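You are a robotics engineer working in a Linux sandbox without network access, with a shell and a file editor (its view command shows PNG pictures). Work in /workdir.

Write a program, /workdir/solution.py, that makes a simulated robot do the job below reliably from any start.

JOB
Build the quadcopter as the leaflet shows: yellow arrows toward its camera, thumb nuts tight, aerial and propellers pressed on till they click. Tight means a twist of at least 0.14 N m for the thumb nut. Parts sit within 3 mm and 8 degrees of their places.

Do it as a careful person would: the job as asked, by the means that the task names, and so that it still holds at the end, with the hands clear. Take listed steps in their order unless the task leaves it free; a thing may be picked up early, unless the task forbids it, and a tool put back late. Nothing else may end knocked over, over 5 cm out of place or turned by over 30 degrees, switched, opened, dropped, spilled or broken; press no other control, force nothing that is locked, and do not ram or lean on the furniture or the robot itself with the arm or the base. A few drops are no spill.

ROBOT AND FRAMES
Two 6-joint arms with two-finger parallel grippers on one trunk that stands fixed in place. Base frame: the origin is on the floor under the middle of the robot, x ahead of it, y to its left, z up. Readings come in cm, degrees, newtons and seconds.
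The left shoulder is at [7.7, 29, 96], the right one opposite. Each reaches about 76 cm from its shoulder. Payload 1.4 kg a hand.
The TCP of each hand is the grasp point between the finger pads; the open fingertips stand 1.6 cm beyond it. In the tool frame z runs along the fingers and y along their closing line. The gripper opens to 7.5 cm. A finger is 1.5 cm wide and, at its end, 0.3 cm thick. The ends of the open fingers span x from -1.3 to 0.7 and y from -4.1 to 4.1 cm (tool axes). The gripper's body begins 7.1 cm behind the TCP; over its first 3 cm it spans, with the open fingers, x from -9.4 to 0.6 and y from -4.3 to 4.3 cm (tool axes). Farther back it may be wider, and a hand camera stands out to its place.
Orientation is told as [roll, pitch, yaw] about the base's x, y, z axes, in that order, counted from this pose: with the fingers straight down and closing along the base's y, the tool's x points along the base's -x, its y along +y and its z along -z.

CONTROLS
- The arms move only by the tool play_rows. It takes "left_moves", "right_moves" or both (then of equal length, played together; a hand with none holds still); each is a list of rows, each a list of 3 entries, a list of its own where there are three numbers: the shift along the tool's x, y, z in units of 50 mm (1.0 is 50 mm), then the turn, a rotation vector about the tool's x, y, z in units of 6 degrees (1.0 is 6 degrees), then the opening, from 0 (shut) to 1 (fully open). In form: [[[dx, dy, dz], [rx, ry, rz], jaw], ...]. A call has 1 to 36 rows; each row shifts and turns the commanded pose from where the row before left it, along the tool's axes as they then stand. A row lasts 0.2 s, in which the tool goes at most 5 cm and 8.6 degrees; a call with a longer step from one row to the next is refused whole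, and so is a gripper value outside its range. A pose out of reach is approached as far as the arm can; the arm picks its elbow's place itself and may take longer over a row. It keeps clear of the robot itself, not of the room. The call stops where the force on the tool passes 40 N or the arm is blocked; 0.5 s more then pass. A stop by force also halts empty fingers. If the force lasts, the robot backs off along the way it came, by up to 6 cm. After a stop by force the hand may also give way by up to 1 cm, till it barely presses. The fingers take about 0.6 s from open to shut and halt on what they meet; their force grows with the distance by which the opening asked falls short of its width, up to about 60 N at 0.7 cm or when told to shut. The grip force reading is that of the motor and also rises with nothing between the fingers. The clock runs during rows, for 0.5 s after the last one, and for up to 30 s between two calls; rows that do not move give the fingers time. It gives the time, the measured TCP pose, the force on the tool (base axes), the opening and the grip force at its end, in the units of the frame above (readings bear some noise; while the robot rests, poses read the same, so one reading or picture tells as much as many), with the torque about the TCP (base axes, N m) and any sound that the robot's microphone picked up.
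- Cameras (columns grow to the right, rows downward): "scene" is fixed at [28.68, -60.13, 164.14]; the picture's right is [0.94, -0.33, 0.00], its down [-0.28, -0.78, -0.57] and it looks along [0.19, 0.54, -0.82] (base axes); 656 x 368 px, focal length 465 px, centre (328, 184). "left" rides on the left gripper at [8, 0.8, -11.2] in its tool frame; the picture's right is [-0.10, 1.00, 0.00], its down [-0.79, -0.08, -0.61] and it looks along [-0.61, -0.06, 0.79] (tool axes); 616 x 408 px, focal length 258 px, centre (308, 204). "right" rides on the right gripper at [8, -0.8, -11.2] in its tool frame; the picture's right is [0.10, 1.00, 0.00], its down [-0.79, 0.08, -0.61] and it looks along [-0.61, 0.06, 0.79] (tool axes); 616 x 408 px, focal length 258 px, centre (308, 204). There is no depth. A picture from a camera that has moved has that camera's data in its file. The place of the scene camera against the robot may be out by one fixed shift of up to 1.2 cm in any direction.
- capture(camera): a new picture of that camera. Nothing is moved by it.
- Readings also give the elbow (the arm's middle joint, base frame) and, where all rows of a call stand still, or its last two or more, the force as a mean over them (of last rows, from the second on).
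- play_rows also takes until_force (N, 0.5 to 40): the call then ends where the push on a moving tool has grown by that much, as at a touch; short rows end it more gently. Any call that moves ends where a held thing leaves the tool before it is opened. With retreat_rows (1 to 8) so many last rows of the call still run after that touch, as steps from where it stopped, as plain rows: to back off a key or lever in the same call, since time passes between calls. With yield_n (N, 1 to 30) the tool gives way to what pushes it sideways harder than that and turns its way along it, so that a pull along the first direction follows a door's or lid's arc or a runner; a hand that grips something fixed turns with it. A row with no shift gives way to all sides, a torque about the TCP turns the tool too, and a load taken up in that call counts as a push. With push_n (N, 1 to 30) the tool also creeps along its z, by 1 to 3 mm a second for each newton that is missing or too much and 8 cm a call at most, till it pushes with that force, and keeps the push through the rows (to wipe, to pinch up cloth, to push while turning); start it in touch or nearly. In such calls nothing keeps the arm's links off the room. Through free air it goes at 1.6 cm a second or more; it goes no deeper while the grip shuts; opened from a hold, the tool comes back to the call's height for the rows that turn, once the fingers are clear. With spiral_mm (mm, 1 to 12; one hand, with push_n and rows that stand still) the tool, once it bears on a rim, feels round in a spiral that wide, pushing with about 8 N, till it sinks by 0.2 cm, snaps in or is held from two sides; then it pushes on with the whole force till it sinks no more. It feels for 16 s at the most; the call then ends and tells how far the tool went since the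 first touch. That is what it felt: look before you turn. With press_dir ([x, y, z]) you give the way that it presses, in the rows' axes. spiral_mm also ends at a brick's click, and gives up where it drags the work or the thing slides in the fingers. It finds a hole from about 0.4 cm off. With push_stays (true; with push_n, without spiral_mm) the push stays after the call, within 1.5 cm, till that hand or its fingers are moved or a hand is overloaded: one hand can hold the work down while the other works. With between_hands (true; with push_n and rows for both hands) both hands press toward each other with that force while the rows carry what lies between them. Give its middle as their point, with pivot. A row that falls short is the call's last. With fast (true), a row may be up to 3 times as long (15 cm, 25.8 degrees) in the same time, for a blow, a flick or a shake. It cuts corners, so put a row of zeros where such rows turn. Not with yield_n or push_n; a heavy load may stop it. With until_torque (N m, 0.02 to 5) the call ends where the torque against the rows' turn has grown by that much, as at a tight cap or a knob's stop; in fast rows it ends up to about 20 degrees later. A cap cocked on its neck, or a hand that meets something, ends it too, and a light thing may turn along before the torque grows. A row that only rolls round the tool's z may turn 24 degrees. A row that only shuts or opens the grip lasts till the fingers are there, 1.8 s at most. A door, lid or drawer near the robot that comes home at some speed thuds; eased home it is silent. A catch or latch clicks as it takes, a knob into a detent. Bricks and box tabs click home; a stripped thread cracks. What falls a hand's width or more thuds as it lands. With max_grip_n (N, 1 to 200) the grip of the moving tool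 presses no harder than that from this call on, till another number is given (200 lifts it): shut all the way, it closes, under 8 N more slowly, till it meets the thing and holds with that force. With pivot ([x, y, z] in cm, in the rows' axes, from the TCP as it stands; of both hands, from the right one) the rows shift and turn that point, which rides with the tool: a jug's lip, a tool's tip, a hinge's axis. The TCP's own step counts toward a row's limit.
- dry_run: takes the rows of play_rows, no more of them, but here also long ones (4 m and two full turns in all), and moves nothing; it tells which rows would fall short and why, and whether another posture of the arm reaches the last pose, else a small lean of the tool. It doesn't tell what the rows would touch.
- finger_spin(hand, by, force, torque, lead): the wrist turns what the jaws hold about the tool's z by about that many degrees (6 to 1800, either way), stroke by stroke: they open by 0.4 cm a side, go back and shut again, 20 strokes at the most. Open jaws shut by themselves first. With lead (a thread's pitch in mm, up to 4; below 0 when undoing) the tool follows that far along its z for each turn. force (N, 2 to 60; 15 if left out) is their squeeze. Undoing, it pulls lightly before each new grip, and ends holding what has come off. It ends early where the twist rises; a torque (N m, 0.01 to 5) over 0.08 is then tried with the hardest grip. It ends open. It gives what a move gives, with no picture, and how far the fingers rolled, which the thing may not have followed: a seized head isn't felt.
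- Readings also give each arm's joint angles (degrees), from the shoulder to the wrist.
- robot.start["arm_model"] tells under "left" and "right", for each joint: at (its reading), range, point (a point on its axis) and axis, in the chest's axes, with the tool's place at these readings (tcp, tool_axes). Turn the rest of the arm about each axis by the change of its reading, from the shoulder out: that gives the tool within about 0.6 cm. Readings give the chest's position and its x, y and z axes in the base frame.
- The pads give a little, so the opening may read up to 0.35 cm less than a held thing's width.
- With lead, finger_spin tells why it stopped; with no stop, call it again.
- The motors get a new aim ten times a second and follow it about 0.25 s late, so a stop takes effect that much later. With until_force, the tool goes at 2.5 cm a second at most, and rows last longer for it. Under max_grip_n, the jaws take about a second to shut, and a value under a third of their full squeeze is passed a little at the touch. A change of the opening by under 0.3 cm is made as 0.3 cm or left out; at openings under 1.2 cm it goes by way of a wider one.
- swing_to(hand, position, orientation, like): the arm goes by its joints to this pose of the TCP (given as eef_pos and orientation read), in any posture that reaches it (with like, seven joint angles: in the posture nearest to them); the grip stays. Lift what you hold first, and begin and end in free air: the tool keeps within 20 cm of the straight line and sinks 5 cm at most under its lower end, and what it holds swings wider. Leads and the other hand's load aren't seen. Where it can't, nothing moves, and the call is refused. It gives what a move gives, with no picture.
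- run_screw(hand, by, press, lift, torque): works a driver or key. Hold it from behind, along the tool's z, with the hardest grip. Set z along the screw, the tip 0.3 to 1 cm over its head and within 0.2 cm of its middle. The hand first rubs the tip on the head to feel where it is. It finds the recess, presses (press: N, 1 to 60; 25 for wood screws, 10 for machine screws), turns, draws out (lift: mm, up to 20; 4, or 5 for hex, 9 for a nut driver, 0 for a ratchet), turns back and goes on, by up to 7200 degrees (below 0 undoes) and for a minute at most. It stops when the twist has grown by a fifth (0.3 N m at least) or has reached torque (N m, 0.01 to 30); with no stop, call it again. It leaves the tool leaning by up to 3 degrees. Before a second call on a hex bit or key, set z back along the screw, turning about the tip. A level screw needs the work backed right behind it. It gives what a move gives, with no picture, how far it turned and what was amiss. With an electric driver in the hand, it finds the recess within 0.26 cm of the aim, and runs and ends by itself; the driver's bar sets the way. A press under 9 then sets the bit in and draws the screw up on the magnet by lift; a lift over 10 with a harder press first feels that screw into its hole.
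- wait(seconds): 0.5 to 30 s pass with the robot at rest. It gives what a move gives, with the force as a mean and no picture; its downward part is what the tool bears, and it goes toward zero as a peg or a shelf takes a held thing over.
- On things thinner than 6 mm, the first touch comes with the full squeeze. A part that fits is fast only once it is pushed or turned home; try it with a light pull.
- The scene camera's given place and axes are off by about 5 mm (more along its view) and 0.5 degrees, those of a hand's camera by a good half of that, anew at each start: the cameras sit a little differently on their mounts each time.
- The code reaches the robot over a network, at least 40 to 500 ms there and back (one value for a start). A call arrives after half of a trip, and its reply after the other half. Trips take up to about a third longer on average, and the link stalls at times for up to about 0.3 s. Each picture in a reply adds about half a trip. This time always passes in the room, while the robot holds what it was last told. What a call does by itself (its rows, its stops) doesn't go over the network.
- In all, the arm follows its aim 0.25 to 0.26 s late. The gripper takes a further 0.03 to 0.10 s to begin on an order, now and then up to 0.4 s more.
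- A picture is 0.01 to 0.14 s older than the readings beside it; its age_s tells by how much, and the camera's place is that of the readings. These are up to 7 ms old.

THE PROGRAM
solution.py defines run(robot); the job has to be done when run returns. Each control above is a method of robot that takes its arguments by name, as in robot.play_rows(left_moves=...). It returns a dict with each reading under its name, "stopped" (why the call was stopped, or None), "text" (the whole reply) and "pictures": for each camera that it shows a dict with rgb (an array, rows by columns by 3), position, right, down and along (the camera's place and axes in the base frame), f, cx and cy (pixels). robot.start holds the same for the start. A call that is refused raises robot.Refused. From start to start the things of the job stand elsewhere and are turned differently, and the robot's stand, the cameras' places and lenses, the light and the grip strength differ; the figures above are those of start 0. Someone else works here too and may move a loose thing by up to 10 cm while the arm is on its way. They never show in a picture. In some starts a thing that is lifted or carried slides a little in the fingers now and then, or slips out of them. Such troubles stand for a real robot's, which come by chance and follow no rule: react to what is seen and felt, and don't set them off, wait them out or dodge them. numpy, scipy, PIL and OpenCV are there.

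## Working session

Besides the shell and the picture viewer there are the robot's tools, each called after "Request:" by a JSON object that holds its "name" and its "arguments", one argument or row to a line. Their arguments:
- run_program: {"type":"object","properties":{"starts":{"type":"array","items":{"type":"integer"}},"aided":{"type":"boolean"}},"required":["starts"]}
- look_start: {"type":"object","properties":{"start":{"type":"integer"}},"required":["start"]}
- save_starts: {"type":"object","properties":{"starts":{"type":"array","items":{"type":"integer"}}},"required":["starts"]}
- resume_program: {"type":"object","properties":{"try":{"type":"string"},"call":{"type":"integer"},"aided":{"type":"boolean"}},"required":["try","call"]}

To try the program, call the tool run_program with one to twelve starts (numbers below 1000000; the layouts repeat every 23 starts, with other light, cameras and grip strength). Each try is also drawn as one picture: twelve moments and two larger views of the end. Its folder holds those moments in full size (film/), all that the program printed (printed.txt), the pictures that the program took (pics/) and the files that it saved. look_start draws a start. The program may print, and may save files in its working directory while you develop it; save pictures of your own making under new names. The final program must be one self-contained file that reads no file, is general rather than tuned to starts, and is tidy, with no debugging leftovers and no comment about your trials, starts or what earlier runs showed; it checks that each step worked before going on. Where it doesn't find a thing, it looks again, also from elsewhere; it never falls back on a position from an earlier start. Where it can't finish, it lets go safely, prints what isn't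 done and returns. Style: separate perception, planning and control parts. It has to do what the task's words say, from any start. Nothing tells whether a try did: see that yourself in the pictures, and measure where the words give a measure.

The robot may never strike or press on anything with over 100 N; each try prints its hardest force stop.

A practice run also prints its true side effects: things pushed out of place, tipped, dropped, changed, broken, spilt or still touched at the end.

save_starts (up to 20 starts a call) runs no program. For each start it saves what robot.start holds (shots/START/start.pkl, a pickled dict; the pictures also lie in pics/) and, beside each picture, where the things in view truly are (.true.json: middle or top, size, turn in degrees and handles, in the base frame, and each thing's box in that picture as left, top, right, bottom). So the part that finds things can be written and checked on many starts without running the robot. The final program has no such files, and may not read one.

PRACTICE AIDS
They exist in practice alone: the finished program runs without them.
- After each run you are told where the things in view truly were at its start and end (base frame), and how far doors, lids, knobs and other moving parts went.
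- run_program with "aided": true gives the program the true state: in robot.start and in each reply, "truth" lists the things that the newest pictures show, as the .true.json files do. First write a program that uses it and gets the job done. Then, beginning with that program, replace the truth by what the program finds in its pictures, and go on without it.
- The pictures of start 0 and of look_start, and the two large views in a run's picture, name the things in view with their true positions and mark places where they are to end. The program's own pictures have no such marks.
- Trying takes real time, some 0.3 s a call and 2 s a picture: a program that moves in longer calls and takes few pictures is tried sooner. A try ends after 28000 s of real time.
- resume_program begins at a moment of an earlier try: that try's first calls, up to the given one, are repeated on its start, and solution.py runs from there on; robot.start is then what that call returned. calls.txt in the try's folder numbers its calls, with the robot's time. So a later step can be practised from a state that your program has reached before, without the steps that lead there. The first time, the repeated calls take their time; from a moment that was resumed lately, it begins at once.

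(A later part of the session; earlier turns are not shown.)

```bash
cd /workdir; sed -n 330,620p src/60_plan.py
```

```text
        return min(found, key=lambda item: item[0])[1] if found else None

    def _fetching(self, kind, takings):
        """A move that brings a part to a handier spot, by whichever grip can take it up."""
        grips = grips_of(kind)
        for hand, grip in np.transpose(np.unravel_index(np.argsort(takings.costs, None)[:6], takings.costs.shape)):
            taking = takings.ways[hand, grip]
            leaving = taking and self.any_spot(self.scene.chains[hand], kind, grips.poses[grip], grips.widths[grip], taking.pose)
            if leaving:
                return Move(SIDES[hand], grips.poses[grip], grips.widths[grip], taking, leaving, takings.costs[hand, grip])
        return None

    def _ghosts(self, kind, steps):
        """The parts that will have been fitted when it is the turn of this kind."""
        before = itertools.takewhile(lambda slots: all(slot.kind is not kind for slot in slots), steps)
        return [Body(slot.kind.shape, slot.goal) for slots in before for slot in slots]

    def _shut_in(self, part, steps):
        """Whether a part will be hard to get at once those before it are fitted."""
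        ghosts = self._ghosts(part.kind, steps)
        now, then = (self._takings([part], part.kind, self.fixed_relief(more), Relief([])).costs.min() for more in ([], ghosts))
        return then > now + self.MOVE_COST

    def _parking(self, part, steps, waiting):
        """A move that puts a part where it is out of the way of the drone and of the waiting moves."""
        kind, ghosts = part.kind, self._ghosts(part.kind, steps)
        slots = [slot for slots in steps for slot in slots if slot.kind is kind]
        keep_clear = [Body(slot.kind.shape, slot.goal) for slot in steps[0]]
        for move in waiting:
            for at in (move.taking.pose, move.leaving.pose):
                keep_clear += [Body(shape, at @ move.grip) for shape in (HAND, *FINGERS)] + [Body(move.taking.part.shape, at)]
        spots = Table(kind)
        self._add_spots([part], self._fittings(slots, ghosts), spots, ghosts, keep_clear)
        return self._cleared(self._best(kind, self._takings([part], kind, self.fixed_relief()), spots), steps, waiting)

    def _cleared(self, move, steps, waiting):
        """The move itself, or the one that takes away a loose part that is in its way."""
        if move is None:
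            return None
        part = move.taking.part
        poses = np.array([move.taking.pose, move.leaving.pose])
        widths, openings = np.full(2, move.width), np.array([move.taking.opening, move.width + 2 * Grips.LEAST_PLAY])
        for other in self.scene.loose:
            if other is not part and norm(poses[:, :3, 3] - other.middle, axis=1).min() < 28:
                relief = Relief([other])
                if np.isinf(relief.hand_cost(poses @ move.grip, widths, openings).sum() + relief.part_cost(part.kind, poses[1:])[0]):
                    waits = len(waiting) > 2 or any(other is earlier.taking.part for earlier in waiting)
                    return None if waits else self._parking(other, steps, waiting + [move])
        return move

    def _takings(self, parts, kind, fixed, loose=None):
        table, grips = Table(kind), grips_of(kind)
        for part in parts:
            found = grips.usable(grips.loosely(part.pose), part.pose, fixed)
            crowding = (loose or self.loose_relief(part)).hand_cost(found.tools, found.widths, found.openings)
            costs = found.costs + np.minimum(crowding, self.CLEARING_COST) + self.setbacks[kind][found.grips]
            costs += part.failures * RANDOM.uniform(0, 2, len(costs))
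            for hand, chain in enumerate(self.scene.chains):
                table.offer(hand, found.grips, costs + reach_cost(chain, found.tools),
                            lambda row: Taking(part, found.poses[row], found.openings[row]))
        return table

    def _fittings(self, slots, ghosts):
        kind = slots[0].kind
        table, grips, fixed, loose = Table(kind), grips_of(kind), self.fixed_relief(ghosts), self.loose_relief()
        spins = rad(np.arange(0, 360, 15.0) if kind.is_round or kind in PROPELLERS else np.zeros(1))
        for slot in slots:
            askew = (kind in PROPELLERS) * 1.0 * (np.abs(np.sin(spins)) > 0.1)
            at = slot.goal
            found = grips.usable(grips.at(at @ turn(Z, spins), askew, Grips.LEAST_PLAY), at, fixed)
            crowding = loose.hand_cost(found.tools, found.widths, found.openings)
            costs = found.costs + np.minimum(crowding, self.CLEARING_COST) + grips.fitting[found.grips]
            for tool in slot.tried:
                change = offset(tool, found.tools) / np.r_[[1.5] * 3, rad([25] * 3)]
                costs += 1.5 * np.exp(-np.sum(change ** 2, -1))
            for hand, chain in enumerate(self.scene.chains):
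                effort = reach_cost(chain, found.tools, slot.entry + 1.2) + push_cost(chain, kind, found.poses, found.tools)
                table.offer(hand, found.grips, costs + effort, lambda row: Leaving(found.poses[row], slot, None))
        return table

    def _add_spots(self, parts, goals, spots, ghosts, keep_clear=()):
        """Offers to the table of spots those from which further moves lead these parts to the goals."""
        scene, kind, layers = self.scene, parts[0].kind, []
        relief = self.fixed_relief([*ghosts, *scene.loose])
        crowded = Relief([*scene.holders, *scene.built, *scene.loose, *ghosts, *keep_clear])
        for rest in kind.rests[:kind.rests_on_mat]:
            steps = self._free_places(kind, rest, crowded)[:80 if kind.is_round else 300]
            if len(steps):
                taking = self._spot_table(kind, True, rest, steps, relief)
                alike = kind not in PROPELLERS or rest[2, 2] < 0.9
                layers.append((rest, steps, taking[0], *(taking if alike else self._spot_table(kind, False, rest, steps, relief))))
        for rest, steps, taking, leaving, poses in layers * 4:
            onward = (taking + np.minimum(goals.costs, spots.costs)).min((1, 2)) + self.MOVE_COST + 1.5 * (rest[2, 2] < 0.9)
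            carried = cdist(steps[:, :2, 3], [part.middle[:2] for part in parts]).min(1)
            totals = leaving + (onward + 0.025 * carried)[:, None, None]
            for hand, (best, costs) in enumerate(zip(totals.argmin(0), totals.min(0))):
                spots.offer(hand, np.arange(len(best)), costs, lambda row: Leaving(poses(best[row], hand, row), None, steps[best[row]] @ rest))

    def _free_places(self, kind, rest, relief):
        """Random shifts and turns that bring a part from its rest to where it lies free on the mat."""
        places = apply(self.scene.mat.pose, RANDOM.uniform([-16, -40, 0], [12, 40, 0], (3000, 3)))
        steps = shift(*places.T[:2]) @ turn(Z, RANDOM.uniform(-np.pi, np.pi, len(places)))
        corners = apply(steps @ rest, kind.shape.corners[::4])
        steps = steps[beyond_mat(self.scene.mat, corners.reshape(-1, 3)).reshape(len(steps), -1).max(1) < -1]
        return steps[relief.gaps(moved(steps @ rest, -MAT_TOP / 2 * Z), thinned(kind.shape.cloud, 0.8), [2])[0] > 0]

    def _spot_table(self, kind, taking, rest, steps, relief):
        """The cost for each spot, hand and grip, and a function that gives the pose of the part gripped so."""
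        grips, middle = grips_of(kind), shift(*self.scene.mat.pose[:2, 3])
        at = middle @ rest
        found = grips.usable(grips.at(at @ grips.twins) if taking else grips.lapsing(at), at, Relief([self.scene.mat]))
        steps = steps @ inverse(middle)
        tools = steps[:, None] @ found.tools
        reach = np.array([reach_cost(chain, tools.reshape(-1, 4, 4)).reshape(tools.shape[:2]) for chain in self.scene.chains])
        spots, rows = np.nonzero(np.isfinite(reach).any(0))
        room = relief.hand_cost(tools[spots, rows], found.widths[rows], found.openings[rows]) + found.costs[rows]
        table = np.full((len(steps), len(SIDES), len(grips.poses)), np.inf)
        chosen = np.zeros(table.shape, int)
        for hand, costs in enumerate(room + reach[:, spots, rows]):
            order = np.argsort(-costs)
            cells = spots[order], hand, found.grips[rows[order]]
            table[cells], chosen[cells] = costs[order], rows[order]
        return table, lambda spot, hand, grip: steps[spot] @ found.poses[chosen[spot, hand, grip]]

    def stroke(self, nut, seat):
        """The hand that can make the longest clockwise sweep round a nut at its seat, and its poses on the way."""
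        leans, bearings = rad(LEANS), np.arange(0, -2 * np.pi, -STROKE_STEP)
        tips = np.c_[0.35 * np.sin(leans), 0 * leans, 0.35 + 0.55 * np.abs(np.sin(leans))]
        tools = shift(*seat[:3, 3]) @ turn(Z, bearings) @ (tool_pose(tips, 0, leans) @ shift(z=-1.55))[:, None]
        flat, sweeps = tools.reshape(-1, 4, 4), []
        widths = np.full(len(flat), 2 * NUT.shape.high[0])
        room = self.fixed_relief(self.scene.loose, nut).hand_cost(flat, widths, widths + 2 * Grips.LEAST_PLAY) + 1 + flat[:, 2, 2]
        for side, chain in zip(SIDES, self.scene.chains):
            costs = (room + reach_cost(chain, flat, 2)).reshape(tools.shape[:2])
            totals = np.zeros(costs.shape)
            for length in range(1, len(bearings) // 3):
                totals += np.roll(costs, 1 - length, 1)
                grip, first = np.unravel_index(totals.argmin(), totals.shape)
                merit = np.log(length) - 0.25 * totals[grip, first] / length
                sweeps.append((merit, side, np.roll(tools[grip], -first, 0)[:length]))
        return max(sweeps, key=lambda sweep: sweep[0])[1:]

    @staticmethod
    def _best(kind, takings, leavings):
        totals, grips = takings.costs + leavings.costs, grips_of(kind)
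        best = hand, grip = np.unravel_index(totals.argmin(), totals.shape)
        if np.isfinite(totals[best]):
            return Move(SIDES[hand], grips.poses[grip], grips.widths[grip], takings.ways[best], leavings.ways[best], totals[best])
        return None


# ================================================================================= planning: routes

# Balls round the hand and the wrist: x, y, z and radius in the tool's axes.
HAND_BALLS = np.array([(0, 0, 0, 1.9), (-1, 2.5, -1, 2.7), (-1, -2.5, -1, 2.7), (-3, 0, -4.5, 5.2), (-4.4, 0, -8, 6),
                       (-4.4, 0, -13, 4), (-4.4, 0, -17, 5), (8.6, 0, -12, 2.7), (3.5, 0, -12.5, 2.2)])
FOREARM_RADIUS, ARMS_APART = 4.5, 4.0
# Left hand's stations for the survey: x, y, z, and bearing, lean and spin in degrees.
SURVEY = [(60, 40, 92, -30, 30, 45), (54, 48, 88, -30, 15, 45), (48, 48, 88, 0, 0, 90), (36, 48, 88, -30, 30, 0),
          (42, 32, 88, 30, 15, -45), (60, 32, 92, 30, 30, 0), (54, 24, 92, 0, 15, 0), (42, 24, 88, 0, -10, 0),
          (36, 0, 92, 0, 15, 0), (48, 0, 92, -30, 15, 90), (54, 8, 92, -30, 15, 90), (60, 24, 92, -30, 15, 90)]


def survey_stations(relief, scatter):
    """Pairs of poses; the right hand goes round the mirrored stations half a round later, which keeps the hands apart."""
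    left = np.array(SURVEY, float)
    stations = np.vstack([left, np.roll(left * [1, -1, 1, -1, 1, -1], len(left) // 2, axis=0)])
    stations += scatter * RANDOM.uniform([-3, -3, 0, -8, -5, -15], [0, 3, 0, 8, 5, 15], stations.shape)
    tools = tool_pose(stations[:, :3], *rad(stations[:, 3:].T))
    tools[:, 2, 3] += np.clip(3 - relief.gaps(tools, np.vstack([FINGERTIPS, HAND_BULK]), [2], FULL_OPENING)[0], 0, 6)
    return zip(*np.split(tools, 2))


def approach(tool, height):
    """The pose so high over this one from which the fingers come in aslant, the more so the more they lean."""
    return moved(tool, height * Z - 1.4 * tool[:3, 2] * [1, 1, 0])


def home_pose(chain):
    return tool_pose((44, 40 * chain.sign, 96), 0, rad(15))


def aside_pose(chain):
    return tool_pose((30, 48 * chain.sign, 100), 0, rad(15))


def paced(route, speed=1.0):
    """Thins a dense route out to one pose a row, easing in and out."""
    shifts = norm(np.diff(route[:, :3, 3], axis=0), axis=1) / 4.0
    turns = norm(rotvec(inverse(route[:-1]) @ route[1:]), axis=1) / rad(8)
    effort = np.r_[0, np.cumsum(np.maximum(shifts, turns))] / speed
    count = math.ceil(effort[-1] + 1.9)
    rates = np.minimum(np.minimum(np.arange(1, count + 1) * 0.35, (np.arange(count, 0, -1) - 0.6) * 0.35), 1)
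    return route[np.minimum(np.searchsorted(effort, np.cumsum(rates) / rates.sum() * effort[-1]), len(route) - 1)]


def route_between(chain, start, goal, relief, load):
    """Rows of poses from start to goal: straight up, over the relief by even turns of the joints, straight down.

    The load holds the points of what is carried, in the tool's axes.
    """
    points = np.vstack([FINGERTIPS, SHANKS, HAND_BULK, np.c_[load, np.zeros(len(load))]])
    for level in np.arange(min(start[2, 3], goal[2, 3]), MAT_TOP + 30, 1.5):
        ends = np.array([moved(at, max(level - at[2, 3], 0) * Z) for at in (start, goal)])
        swing = chain.true_tool(np.linspace(*chain.joints_for(chain.reachable(ends)), 120))
        away = np.minimum(*(norm(swing[:, :3, 3] - at[:3, 3], axis=1) + 5 * angle_between(swing[:, :3, 0], at[:3, 0]) for at in ends))
        gaps = np.minimum(*(relief.gaps(swing, points, [2], width)[0] for width in (0, FULL_OPENING)))
        if np.all(gaps > np.minimum(1 + 0.5 * away, 3)):
            break
    rise, descent = chain.reachable(blend(start, ends[0], 40)), chain.reachable(blend(ends[1], goal, 40))
    return paced(np.concatenate([[start], rise, swing[1:-1], descent]))


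def arm_balls(chain, tools):
    """Balls round the forearm and the hand for each of these poses."""
    points = apply(chain.placement(), chain.forward(chain.joints_for(tools))[1])
    forearm = points[:, 2:3] + np.linspace(0, 1, 5)[:, None] * (points[:, 3:4] - points[:, 2:3])
    return np.concatenate([apply(tools, HAND_BALLS[:, :3]), forearm], 1), np.r_[HAND_BALLS[:, 3], [FOREARM_RADIUS] * 5]


def arm_gaps(chain, tools, other_chain, other_tools):
    """The gap between the two arms for each pair of their poses."""
    (a, radii), (b, other_radii) = arm_balls(chain, tools), arm_balls(other_chain, other_tools)
    distances = cdist(a.reshape(-1, 3), b.reshape(-1, 3)).reshape(*a.shape[:2], *b.shape[:2])
    return (distances - radii[:, None, None] - other_radii).min((1, 3))


def staggered(chains, routes):
    """The two routes with one of them delayed as little as keeps the arms apart, or None if nothing does."""
    gaps = arm_gaps(chains[0], routes[0], chains[1], routes[1])
    clear = ndimage.minimum_filter(gaps, 3, mode="nearest") >= min(ARMS_APART, gaps[0, 0] - 0.7, gaps[-1, -1] - 0.7)
    lengths = np.array(gaps.shape)
    delays = [np.array([max(-k, 0), max(k, 0)]) for k in range(-lengths[1] - 1, lengths[0] + 2)]
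    for delay in sorted(delays, key=lambda delay: ((lengths + delay).max(), delay.sum())):
        rows = np.clip(np.arange((lengths + delay).max())[:, None] - delay, 0, lengths - 1)
        if clear[rows[:, 0], rows[:, 1]].all():
            return [route[own] for route, own in zip(routes, rows.T)]
    return None


def viewpoints(chain, point, distances, slopes, relief):
    """Random free poses from which a hand's camera sees a point within these distances and slopes, and its lines of sight."""
    count = 5000
    bearings = heading(point - chain.foot) + RANDOM.uniform(-1.3, 1.3, count)
    lenses = tool_pose((0, 0, 0), bearings, RANDOM.uniform(-0.2, 0.9, count), RANDOM.uniform(-1.5, 1.5, count)) @ chain.mount
    sights = (lenses[:, :3, :3] @ unit(RANDOM.uniform([-0.75, -0.5, 1], [0.75, -0.22, 1], (count, 3)))[..., None])[..., 0]
    lenses[:, :3, 3] = point - RANDOM.uniform(*distances, (count, 1)) * sights
    tools = lenses @ inverse(chain.mount)
    rows = np.flatnonzero((chain.room(tools) > 2) & (-sights[:, 2] > slopes[0]) & (-sights[:, 2] < slopes[1]))
    rows = rows[relief.gaps(tools[rows], np.vstack([FINGERTIPS, HAND_BULK]), [2], FULL_OPENING)[0] > 3]
    return tools[rows], point - lenses[rows, :3, 3]


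def watch_pose(chain, present, point, other_chain, other_tools, other_width, relief, built, margin):
    """A pose from which an idle hand's camera sees a point well, and from the side of the other hand's view."""
    tools, sights = viewpoints(chain, point, (15, 30), (0.2, 0.8), relief)
    rows = arm_gaps(chain, tools, other_chain, other_tools).min(1) > ARMS_APART + margin
    if not rows.any():
        return None
    tools, sights = tools[rows], sights[rows]
    sideways = unit(np.cross(point - (other_tools[0] @ other_chain.mount)[:3, 3], Z))
    merits = np.abs(unit(sights) @ sideways) + 0.3 * unit(sights)[:, 2] - norm(sights, axis=1) / 25 - norm(tools[:, :3, 3] - present[:3, 3], axis=1) / 150
    marks = np.array([(0.7 * a, 0.7 * b, z) for a, b in CORNERS for z in (0, 1)] + [(0, 0, 0.2)] * 4)
    eyes, towards = np.repeat(point - sights, len(marks), 0), (sights[:, None] + marks).reshape(-1, 3)
    hidden = np.zeros(len(eyes), bool)
    fingers = [Body(shape, other_tools[0] @ shift(y=side * other_width / 2)) for shape, side in zip(FINGERS, (1, -1))]
    for body in [Body(HAND, other_tools[0]), *fingers, *built]:
        hidden |= body.shape.cast(apply(inverse(body.pose), eyes), unit(towards) @ body.pose[:3, :3])[0] < norm(towards, axis=1) - 0.9
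    return tools[np.argmax(merits - 2 * hidden.reshape(len(tools), -1).mean(1))]


def round_of(chains, point, count, relief):
    """So many pairs of poses from which the hands see a point from sides as different as can be."""
    choices, seen, pairs = [viewpoints(chain, point, (22, 34), (0.45, 1), relief) for chain in chains], [], []
    for _ in range(count):
        pair = [aside_pose(chain) for chain in chains]
        for own in np.argsort([norm(chain.foot - point) for chain in chains]):
            tools, sights = choices[own]
            rows = np.flatnonzero(arm_gaps(chains[own], tools, chains[1 - own], pair[1 - own][None])[:, 0] > ARMS_APART + 5)
            if len(rows):
                novelty = cdist(unit(sights[rows]), seen).min(1) if seen else 0
                best = rows[np.argmax(novelty - norm(sights[rows], axis=1) / 40)]
                pair[own] = tools[best]
                seen.append(unit(sights[best]))
        pairs.append(pair)
    return pairs
```

```bash
cd /workdir; sed -n 112,200p src/80_job.py; cat src/55_scene.py; cat dev/trace.py; cat dev/x_all.py
```

```text
        rig.glide(hand, moved(hand.tool, self.HOVER * Z), 1.2)
        self.check_hold(hand)
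        return True

    def _come_over(self, hand, part, grasp, opening):
        """Brings the open hand over a part; tells whether its camera finds the part as it was planned for."""
        expected, scene = part.pose, self.scene
        if not self.travel(hand, approach(part.pose @ grasp, self.HOVER), opening):
            part.failures += 1
            return False
        first = self.look(hand)
        score = scene.refit(part, first, 0.35)
        if score < scene.DOUBTFUL:
            self.lose(part)
            return False
        if not part.kind.alike(part.pose, expected, 0.7, 8):
            part.failures += 1
            return False
        self.rig.glide(hand, approach(part.pose @ grasp, 1.6))
        second = self.look(hand)
        scene.best_fit(part, [part.pose], first + second, (0.15, 0.15, 0.1), (3, 3, 6 / part.shape.radius))
        if agreement(part, second, scene.bodies) < score / 2:
            self.rig.glide(hand, moved(hand.tool, self.HOVER * Z))
            self.look_again(hand, part)
            return False
        return True

    def look_again(self, hand, part):
        """Fits a lying part anew with the camera of the hand that is over it, and searches if that doesn't show it."""
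        if self.scene.refit(part, self.look(hand), 0.4) < self.scene.DOUBTFUL:
            self.lose(part)

    def check_hold(self, hand):
        """Measures with the hand's own camera how its part lies in the fingers."""
        views, scene = self.look(hand), self.scene
        Fit(views, scene.bodies, Unknowns({hand.held: hand.hold_belief(0.2)}, [], [])).run(10, 6, 3)
        if agreement(hand.held, views, scene.bodies) < scene.CONVINCING and scene.find_in_hand(hand.held, views):
            hand.grip = inverse(hand.held.pose)

    def adapted(self, hand, leaving, grip):
        """The way of leaving the held part that was planned for this grip, or another one if it has slid far."""
        slide = offset(np.eye(4), hand.held.pose @ grip)
        if norm(slide[:3]) < 0.35 and norm(slide[3:]) < rad(7):
            return leaving
        return self.planner.adapted(hand.chain, hand.held, hand.held_width, leaving)

    def release(self, hand):
        """Forgets the hold on a part; returns the part as it was last held."""
        part = Body(hand.held.shape, hand.part_pose, kind=hand.held.kind)
        self.scene.carried.remove(hand.held)
        hand.held = None
        return part

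    def let_go(self, hand, play):
        """Opens the fingers and lifts the hand off the part, which it returns."""
        part = self.release(hand)
        self.rig.trace(hand, [hand.tool])
        self.rig.open(hand, hand.held_width + 0.1 + 2 * play)
        self.rig.glide(hand, moved(hand.tool, self.HOVER * Z))
        return part

    def put_down(self, hand, leaving):
        """Puts the held part down at a spot, if the hand gets there."""
        grip = inverse(hand.held.pose)
        if not self.travel(hand, moved(leaving.pose @ grip, self.HOVER * Z), 0):
            return
        self.check_hold(hand)
        planned, leaving = leaving, self.adapted(hand, leaving, grip) or leaving
        tool = leaving.pose @ inverse(hand.held.pose)
        if leaving is not planned and not self.travel(hand, moved(tool, self.HOVER * Z), 0):
            return
        self.rig.glide(hand, moved(tool, 0.5 * Z))
        self.rig.settle(hand, moved(tool, 0.05 * Z), 0.25, 0.12, 2)
        part = self.let_go(hand, Grips.PLAY)
        part.pose = leaving.rest
        self.scene.loose.append(part)
        self.look_again(hand, part)

    def set_aside(self, hand):
        """Puts the held part on the mat: at a free spot, or else straight down where the hand is."""
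        for _ in range(3):
            leaving = hand.held and self.planner.any_spot(hand.chain, hand.held.kind, inverse(hand.held.pose), hand.held_width, hand.part_pose)
            if leaving:
                self.put_down(hand, leaving)
        if hand.held:
            height = max(apply(hand.part_pose, hand.held.shape.corners)[:, 2].min() - MAT_TOP, 0.5)
            self.rig.trace(hand, moved(hand.tool, -np.arange(0, height, 0.4)[:, None] * Z), until_force=10)
            self.search(self.let_go(hand, Grips.PLAY).middle)



class Scene:
    """What the pictures have shown: the mat and its holders, the drone so far, and the loose and carried parts."""
    DOUBTFUL, CONVINCING = 0.12, 0.22

    def __init__(self, views, chains):
        self.chains = list(chains.values())
        calibrate_on_features(views, chains)
        self.mat, self.holders, self.built, self.loose, self.carried = find_mat(views), [], [], [], []
        self.bare = grid(np.arange(-16, 17.0), np.arange(-41, 42.0), [0]).reshape(-1, 3)
        self.mat_colours = {}
        self.balance(views)
        Fit(views, self.bodies, Unknowns({self.mat: self.mat.belief(1.5, 2)}, [], [])).run(30, 24, 14, 8)
        self.calibrate(views, 8, 4)
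        self.holders = [Body(shape, self.mat.pose @ at) for shape, at in HOLDERS]
        evidence = self.evidence(views)
        self.built = find(BASE, 1, evidence, views, self.bodies, lifts=[0])
        evidence.explain(*self.built)
        self.find_missing(evidence, views)
        self.calibrate(views, 4, 3)
        for base in self.built:
            base.pose = shift(*base.pose[:3, 3]) @ turn(Z, heading(base.pose[:3, 0]))

    @property
    def bodies(self):
        return [self.mat, *self.holders, *self.built, *self.loose, *self.carried]

    def missing(self, kind):
        return kind.count - sum(body.kind is kind for body in self.bodies)

    def balance(self, views):
        """Sets the white balance of views; one that shows too little of the mat gets that of its camera's last."""
        for view in views:
            if take_mat_colour(view, apply(self.mat.pose, self.bare)):
                self.mat_colours[view.side] = view.mat_colour
            view.mat_colour = self.mat_colours.get(view.side, view.mat_colour)

    def calibrate(self, views, *reaches):
        """Fits the arms' calibration and all bodies at once, with the mat level at its height."""
        level = shift(*self.mat.pose[:2, 3], MAT_TOP) @ turn(Z, heading(self.mat.pose[:3, 0]))
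        beliefs = {body: body.belief(0.5, 10) for body in self.bodies}
        beliefs[self.mat] = level, np.diag(np.array([3, 3, 0.005, 1e-4, 1e-4, 0.1]) ** -2)
        Fit(views, self.bodies, Unknowns(beliefs, [view.stance for view in views], self.chains)).run(*reaches)

    def evidence(self, views):
        """What the views show on and round the mat, besides the bodies that are known."""
        corners = apply(self.mat.pose, self.mat.shape.corners)
        evidence = Evidence(views, (*corners.min(0)[:2] - [4, 8], MAT_TOP - 0.2), (*corners.max(0)[:2] + 8, MAT_TOP + 4.6))
        evidence.explain(*self.bodies[1:])
        return evidence

    def find_missing(self, evidence, views, *ways_of_lying):
        for kind in filter(self.missing, LOOSE_KINDS):
            for part in find(kind, self.missing(kind), evidence, views, self.bodies, *ways_of_lying):
                self.loose.append(part)
                evidence.explain(part)

    def review(self, views):
        """Fits the loose parts that these views show well, and forgets those that they don't bear out."""
        for part in list(self.loose):
            best = views_of(part, views, self.bodies, 4, 1 / 60)
            if len(best) > 1 and self.refit(part, best, 0.3) < self.DOUBTFUL:
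                self.loose.remove(part)

    def search(self, views):
        """Looks for the missing parts as they may lie on and round the mat."""
        self.review(views)
        self.find_missing(self.evidence(views), views)

    def search_near(self, views, place):
        """Looks for the missing parts round a place, where they may also lie aslant or on the drone."""
        self.review(views)
        top = max(apply(body.pose, body.shape.high)[2] for body in self.built) if norm(place - self.built[0].middle) < 25 else MAT_TOP + 1.6
        evidence = Evidence(views, (*place[:2] - 18, MAT_TOP - 0.2), (*place[:2] + 18, top + 4))
        evidence.explain(*self.bodies[1:])
        tilts = [np.eye(4), *(turn(axis, rad(22)) for axis in (X, -X, Y, -Y))]
        self.find_missing(evidence, views, np.arange(-0.5, min(top - MAT_TOP, 7.2), 0.45), tilts)

    def best_fit(self, part, poses, views, shift_spread, turn_spread):
        """Fits a part from each of these poses and keeps the fit that agrees best; tells how well that is."""
        fits = []
        for part.pose in poses:
            Fit(views, self.bodies, Unknowns({part: part.belief(shift_spread, turn_spread)}, [], [])).run(round(4 + 25 * np.max(shift_spread)), 7, 4)
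            fits.append((agreement(part, views, self.bodies), part.pose))
        score, part.pose = max(fits, key=lambda fit: fit[0])
        return score

    def refit(self, part, views, spread):
        """Fits a lying part that is about so far from where it is believed to be; tells how well it agrees."""
        before, spreads = part.pose, ((spread, spread, 0.1), (3, 3, 40 * spread / part.shape.radius))
        score = self.best_fit(part, [before], views, *spreads)
        if score < self.CONVINCING:
            around = [moved(before, 1.5 * spread * np.array([a, b, 0])) for a, b in CORNERS]
            score = self.best_fit(part, [part.pose, *around], views, *spreads)
        return score

    def measure(self, beliefs, views, *reaches):
        """Fits parts together with the stances of the arms, by the drone as it stands; tells how well each agrees."""
        stances = [stance for view in views for stance in view.stances.values()]
        Fit(views, self.bodies, Unknowns(beliefs, stances, []), self.built).run(*reaches)
        return [agreement(part, views, self.bodies) for part in beliefs]

    def find_in_hand(self, part, views):
        """Tries whether a carried part has slid or swung far between the pads; tells if the views clearly show that."""
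        before, to_beat, pads = part.pose, max(agreement(part, views, self.bodies), self.DOUBTFUL) + 0.07, np.array([0, 0, 0.9])
        slides = [shift(x, 0, z) for x, z in ((0, 0), (0.6, 0), (-0.6, 0), (0, 0.6))]
        swings = turn(Y, rad([10, -10, 20, -20, 35, -35, 55, -55, 80, -80]), pads)
        spins = [] if part.kind.is_round else turn(part.pose[:3, 2], rad([12, -12, 30, -30]), pads)
        if self.best_fit(part, np.array([*slides, *swings, *spins]) @ before, views, (0.3, 0.06, 0.3), (3, 8, 3)) < to_beat:
            part.pose = before
        return part.pose is not before


# ---- development only
import time as _time, re, types
np.set_printoptions(linewidth=200, suppress=True, precision=2)
_B = [None]
def _t(): return "%6.1f #%d" % (getattr(_B[0].rig, "reply", {}).get("clock", 0), len(_B[0].rig.robot.log) - 1)
def _f(T): return '(%.1f,%.1f,%.1f) L%.0f b%.0f' % (*T[:3, 3], np.degrees(np.arctan2(-T[2, 0], -T[2, 2])), np.degrees(heading(np.cross(T[:3, 1], Z))))
def _e(a, b): return np.array2string(twist_between(a, b) * [10, 10, 10, 57.3, 57.3, 57.3], precision=1)
LOG = []
def say(*a): LOG.append(re.sub(r'(?<=\S) +', ' ', _t() + ' ' + ' '.join(map(str, a))))
def _wrap(cls, name, after=None, before=None):
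    inner = getattr(cls, name)
    def call(self, *a, **k):
        state = before(self, *a, **k) if before else None
        r = inner(self, *a, **k)
        if after: after(self, r, state, *a, **k)
        return r
    setattr(cls, name, call)
_wrap(Handler, "take", lambda s, r, st, h, m: say("  taken", r, "w %.2f/%.2f" % (h.stance.width, m.width), _e(inverse(m.grip), h.held.pose) if h.held else ""),
      lambda s, h, m: say("MOVE", m.taking.part.kind.name, m.side, _f(m.taking.pose @ m.grip), "->", _f(m.leaving.pose @ m.grip), m.leaving.slot.name if m.leaving.slot else "spot", "cost %.1f" % m.cost))
_wrap(Rig, "press", lambda s, r, st, h, P, f, *a, **k: say("      press", len(P), "%.0f" % np.max(f), "part", _e(P[-1], h.part_pose), "F", h.force, (r or "")[:60]))
_wrap(Scene, "refit", lambda s, r, st, p, v, sp: (sp != 0.3 or r < 0.25) and say("    refit", p.kind.name, "%.2f" % r, _e(st, p.pose)), lambda s, p, v, sp: p.pose)
_wrap(Scene, "find_in_hand", lambda s, r, st, p, v: r and say("  IN HAND", _e(st, p.pose), "%.2f" % agreement(p, v, s.bodies)), lambda s, p, v: p.pose)
_wrap(Scene, "measure", lambda s, r, st, b, v, *re: say("    measure", np.array(r), *[_e(a, p.pose) for a, p in zip(st, b)], "fix", *[_e(np.eye(4), x.stance.fix) for x in v[:2]]), lambda s, b, v, *re: [p.pose for p in b])
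_wrap(Rig, "glide", lambda s, r, st, h, t, *a, **k: say("      glide", st, "miss", _e(t, h.tool), "F", h.force, (r or "")[:60]), lambda s, h, t, *a, **k: _e(h.tool, t))
def _told(s, reply, moving):
    s.reply = reply
    for l in reply["text"].splitlines():
        if l.split(":")[0].replace("left", "").replace("right", "").strip() not in ("clock", "_eef_pos", "_orientation", "_ft_force", "_moment", "_width", "_gripper_force", "_joint angles", "_elbow", "_mean force", "chest position", "chest axes", "joints allow a turn about the tool's z of", "truth") and "stops so far" not in l: say("  !!", l[:200])
_wrap(Rig, "_take", None, _told)
_wrap(Handler, "travel", lambda s, r, st, h, g, *a: say("    travel" if r else "  !! travel", h.side, r, _e(g, h.tool), "other", _f(s.rig.other(h).tool)) if s.scene else None)
_wrap(Handler, "adapted", lambda s, r, st, h, l, g: r is not l and say("  ADAPTED", _e(inverse(g), h.held.pose), r and (r.slot.name if r.slot else "spot"), r and _f(r.pose @ inverse(h.held.pose))))
_wrap(Handler, "set_aside", None, lambda s, h: say("  SET ASIDE"))
_wrap(Handler, "lose", None, lambda s, p: say("  LOST", p.kind.name, p.middle))
_wrap(Fitter, "engage", lambda s, r, st, h, l: say("  engaged", r))
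_wrap(Fitter, "holds_fast", lambda s, r, st, h: say("  fast", r))
_wrap(Fitter, "lower", lambda s, r, st, h, l: say("  lowered", r, _e(l.pose, h.part_pose)))
_NUT = [None]
def _stroked(s, r, st, h, route, *a, **k):
    if "until_torque" in k: say("     stroke %.2f w %.2f z %.2f" % (h.twist, h.stance.width, _NUT[0].pose[2, 3]), st, _e(route[-1], h.tool), (r or "")[:20])
_wrap(Rig, "trace", _stroked, lambda s, h, route, *a, **k: "start %.2f" % h.twist)
_wrap(Hand, "take", lambda s, r, st, reply: setattr(s, "force", np.array(reply[s.side + "_ft_force"])))
_wrap(Fitter, "turn_down", None, lambda s, h, t, o, n, z: (_NUT.__setitem__(0, n), say("  TURN", h.side, len(t), _f(t[0]), _f(t[-1]), "height %.2f" % z)))
_wrap(Fitter, "tighten", lambda s, r, st, slot: say("TIGHT", slot.name, slot.fast, _e(slot.goal, slot.part.pose) if slot.part else ""))
_wrap(Fitter, "confirm", lambda s, r, st, slots, v: [say("  IN PLACE" if x.part else "NOT IN PLACE", x.name, _e(x.goal, p.pose), "%.2f" % a) for x, (p, a) in zip(slots, st)], lambda s, slots, v: [(x.part, agreement(x.part, v, s.scene.bodies)) for x in slots])
_wrap(Builder, "inspect", lambda s, r, st, step: say("INSPECTED", s.checked, r))
_wrap(Builder, "adopt", lambda s, r, st, step: [say("ADOPTED", x.name) for x, p in zip(step, st) if x.part is not p], lambda s, step: [x.part for x in step])
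_wrap(Rig, "regain", None, lambda s, h: say("  !! REGAIN", h.side, _e(h.command, h.stance.read)))
_wrap(Handler, "search", None, lambda s, *a: say("  SEARCH", *a))
_wrap(Planner, "next_move", lambda s, r, st, steps: r is None and say("NO MOVE"))
_wrap(Fitter, "leave", lambda s, r, st, h, l: l.slot.part and say("FITTED", l.slot.name, l.slot.fast))
_loose = lambda s, *a: list(s.loose)
def _searched(s, r, st, v, *a): say("  SEARCHED", *a, "gone", [p.kind.name for p in st if p not in s.loose], "found", [(p.kind.name, p.middle, round(p.pose[2, 2], 2), round(agreement(p, views_of(p, v, s.bodies, 6), s.bodies), 2)) for p in s.loose if p not in st], "missing", [(k.name, s.missing(k)) for k in LOOSE_KINDS if s.missing(k)])
_wrap(Scene, "search", _searched, _loose); _wrap(Scene, "search_near", _searched, _loose)
def truth(b, name):
    out = []
    for n, kw, d in b.rig.robot.log[-3:]:
        out += [t for t in d.get("truth", []) if name in t["name"] and t["centre"][2] > 78.5 and t not in out]
    return out
def start_number(robot):
    key = np.r_[robot.start["left_eef_pos"], robot.start["right_eef_pos"], robot.start["pictures"]["scene"]["position"]]
    return int(np.argmin(norm(np.array(START_KEYS) - key, axis=1)))
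def traced(robot, body):
    robot = robot if isinstance(robot, Recorder) else Recorder(robot)
    b = _B[0] = Builder(robot)
    try:
        body(b)
    except Exception:
        LOG.append(traceback.format_exc()); print(LOG[-1][-200:])
    finally:
        robot.dump(); pickle.dump(POINTS, open("points.pkl", "wb")); pickle.dump(SNAPS, open("snaps.pkl", "wb")); open("trace.txt", "w").write("\n".join(LOG) + "\n")
SNAPS = {}
_SHAPES = {id(k.shape): k.name for k in LOOSE_KINDS + [BASE]} | {id(MAT_SHAPE): "mat"} | {id(s): k for k, (s, _) in enumerate(HOLDERS)}
def _mark(s, r, st, *hands):
    for k, v in enumerate(r): v.call = len(s.robot.log) - len(r) + k
_wrap(Rig, "look", _mark)
def _snap(s, r, st, *a):
    for v in s.views:
        if hasattr(v, "call"):
            SNAPS[v.call] = dict(side=v.side, mat=v.mat_colour, stances={k: (x.tool, x.lens, x.width) for k, x in v.stances.items()}, free=[s.bodies.index(b) for b in s.unknowns.beliefs if b in s.bodies],
                                 bodies=[(_SHAPES[id(b.shape)], b.pose, b.carrier) for b in s.bodies])
_wrap(Fit, "run", _snap)
POINTS = {}
def checkpoint(b):
    sc, log = b.scene, b.rig.robot.log
    pack = lambda B: [(x.kind.name, x.pose, x.carrier) for x in B]
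    POINTS[len(log) - 1] = dict(start=log[0][2], reply={k: v for k, v in b.rig.reply.items() if k != "pictures"}, mat=sc.mat.pose, holders=[x.pose for x in sc.holders],
        built=pack(sc.built), loose=pack(sc.loose), carried=pack(sc.carried), colours=sc.mat_colours,
        hands=[(h.chain.calibration.copy(), h.command, h.sag.copy(), h.opening, h.stance.fix, h.grip) for h in b.rig.hands],
        held=[h.held_width for h in b.rig.hands], fast=[(s.fast, s.tightenings) for step in b.steps for s in step], checked=b.checked,
        slots=[sc.built.index(s.part) if s.part else None for step in b.steps for s in step])
def restore(b, P):
    kinds = {k.name: k for k in LOOSE_KINDS + [BASE]}
    unpack = lambda B: [Body(kinds[n].shape, p, c, kinds[n]) for n, p, c in B]
    sc = b.scene = Scene.__new__(Scene)
    sc.mat, sc.holders = Body(MAT_SHAPE, P["mat"]), [Body(s, p) for (s, _), p in zip(HOLDERS, P["holders"])]
    sc.built, sc.loose, sc.carried, sc.mat_colours = unpack(P["built"]), unpack(P["loose"]), unpack(P["carried"]), P["colours"]
    sc.bare, sc.chains = grid(np.arange(-16, 17.0), np.arange(-41, 42.0), [0]).reshape(-1, 3), [h.chain for h in b.rig.hands]
    b.rig.reply = P["reply"]
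    for h, v in zip(b.rig.hands, P["hands"]):
        h.chain.calibration, h.command, h.sag, h.opening, h.stance.fix, h.grip = v
        h.take(P["reply"]); h.held = next((x for x in sc.carried if x.carrier == h.side), None)
    b.planner, b.steps = Planner(sc), leaflet_steps(sc.built[0])
    for s, k in zip([s for step in b.steps for s in step], P["slots"]): s.part = None if k is None else sc.built[k]
    for s, k in zip([s for step in b.steps for s in step], P.get("fast", [])): s.fast, s.tightenings = k
    for h, w in zip(b.rig.hands, P.get("held", [])): h.held_width = w
    b.checked = P.get("checked", sum(all(s.part for s in step) for step in b.steps))
def resumed(robot, body):
    import base64
    P = pickle.loads(base64.b64decode(POINT))
    robot = Recorder(robot); robot.start = P["start"]; robot.log[0] = ("start", {}, P["start"])
    traced(robot, lambda b: (restore(b, P), body(b)))
class _Late(Exception): pass
LIMIT = [4200]
def _late(s, *a, **k):
    if getattr(s, "reply", {}).get("clock", 0) > LIMIT[0]: raise _Late()
_wrap(Rig, "play", None, _late)
_wrap(Builder, "guarded", lambda s, r, st, a: checkpoint(s))
def whole(b):
    if b.steps or b.begin():
        say("BEGUN", [(k.name, b.scene.missing(k)) for k in LOOSE_KINDS if b.scene.missing(k)]); checkpoint(b)
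        b.build()
    say("END", b.undone()); print("undone:", b.undone())
def run(robot):
    traced(robot, whole)
```

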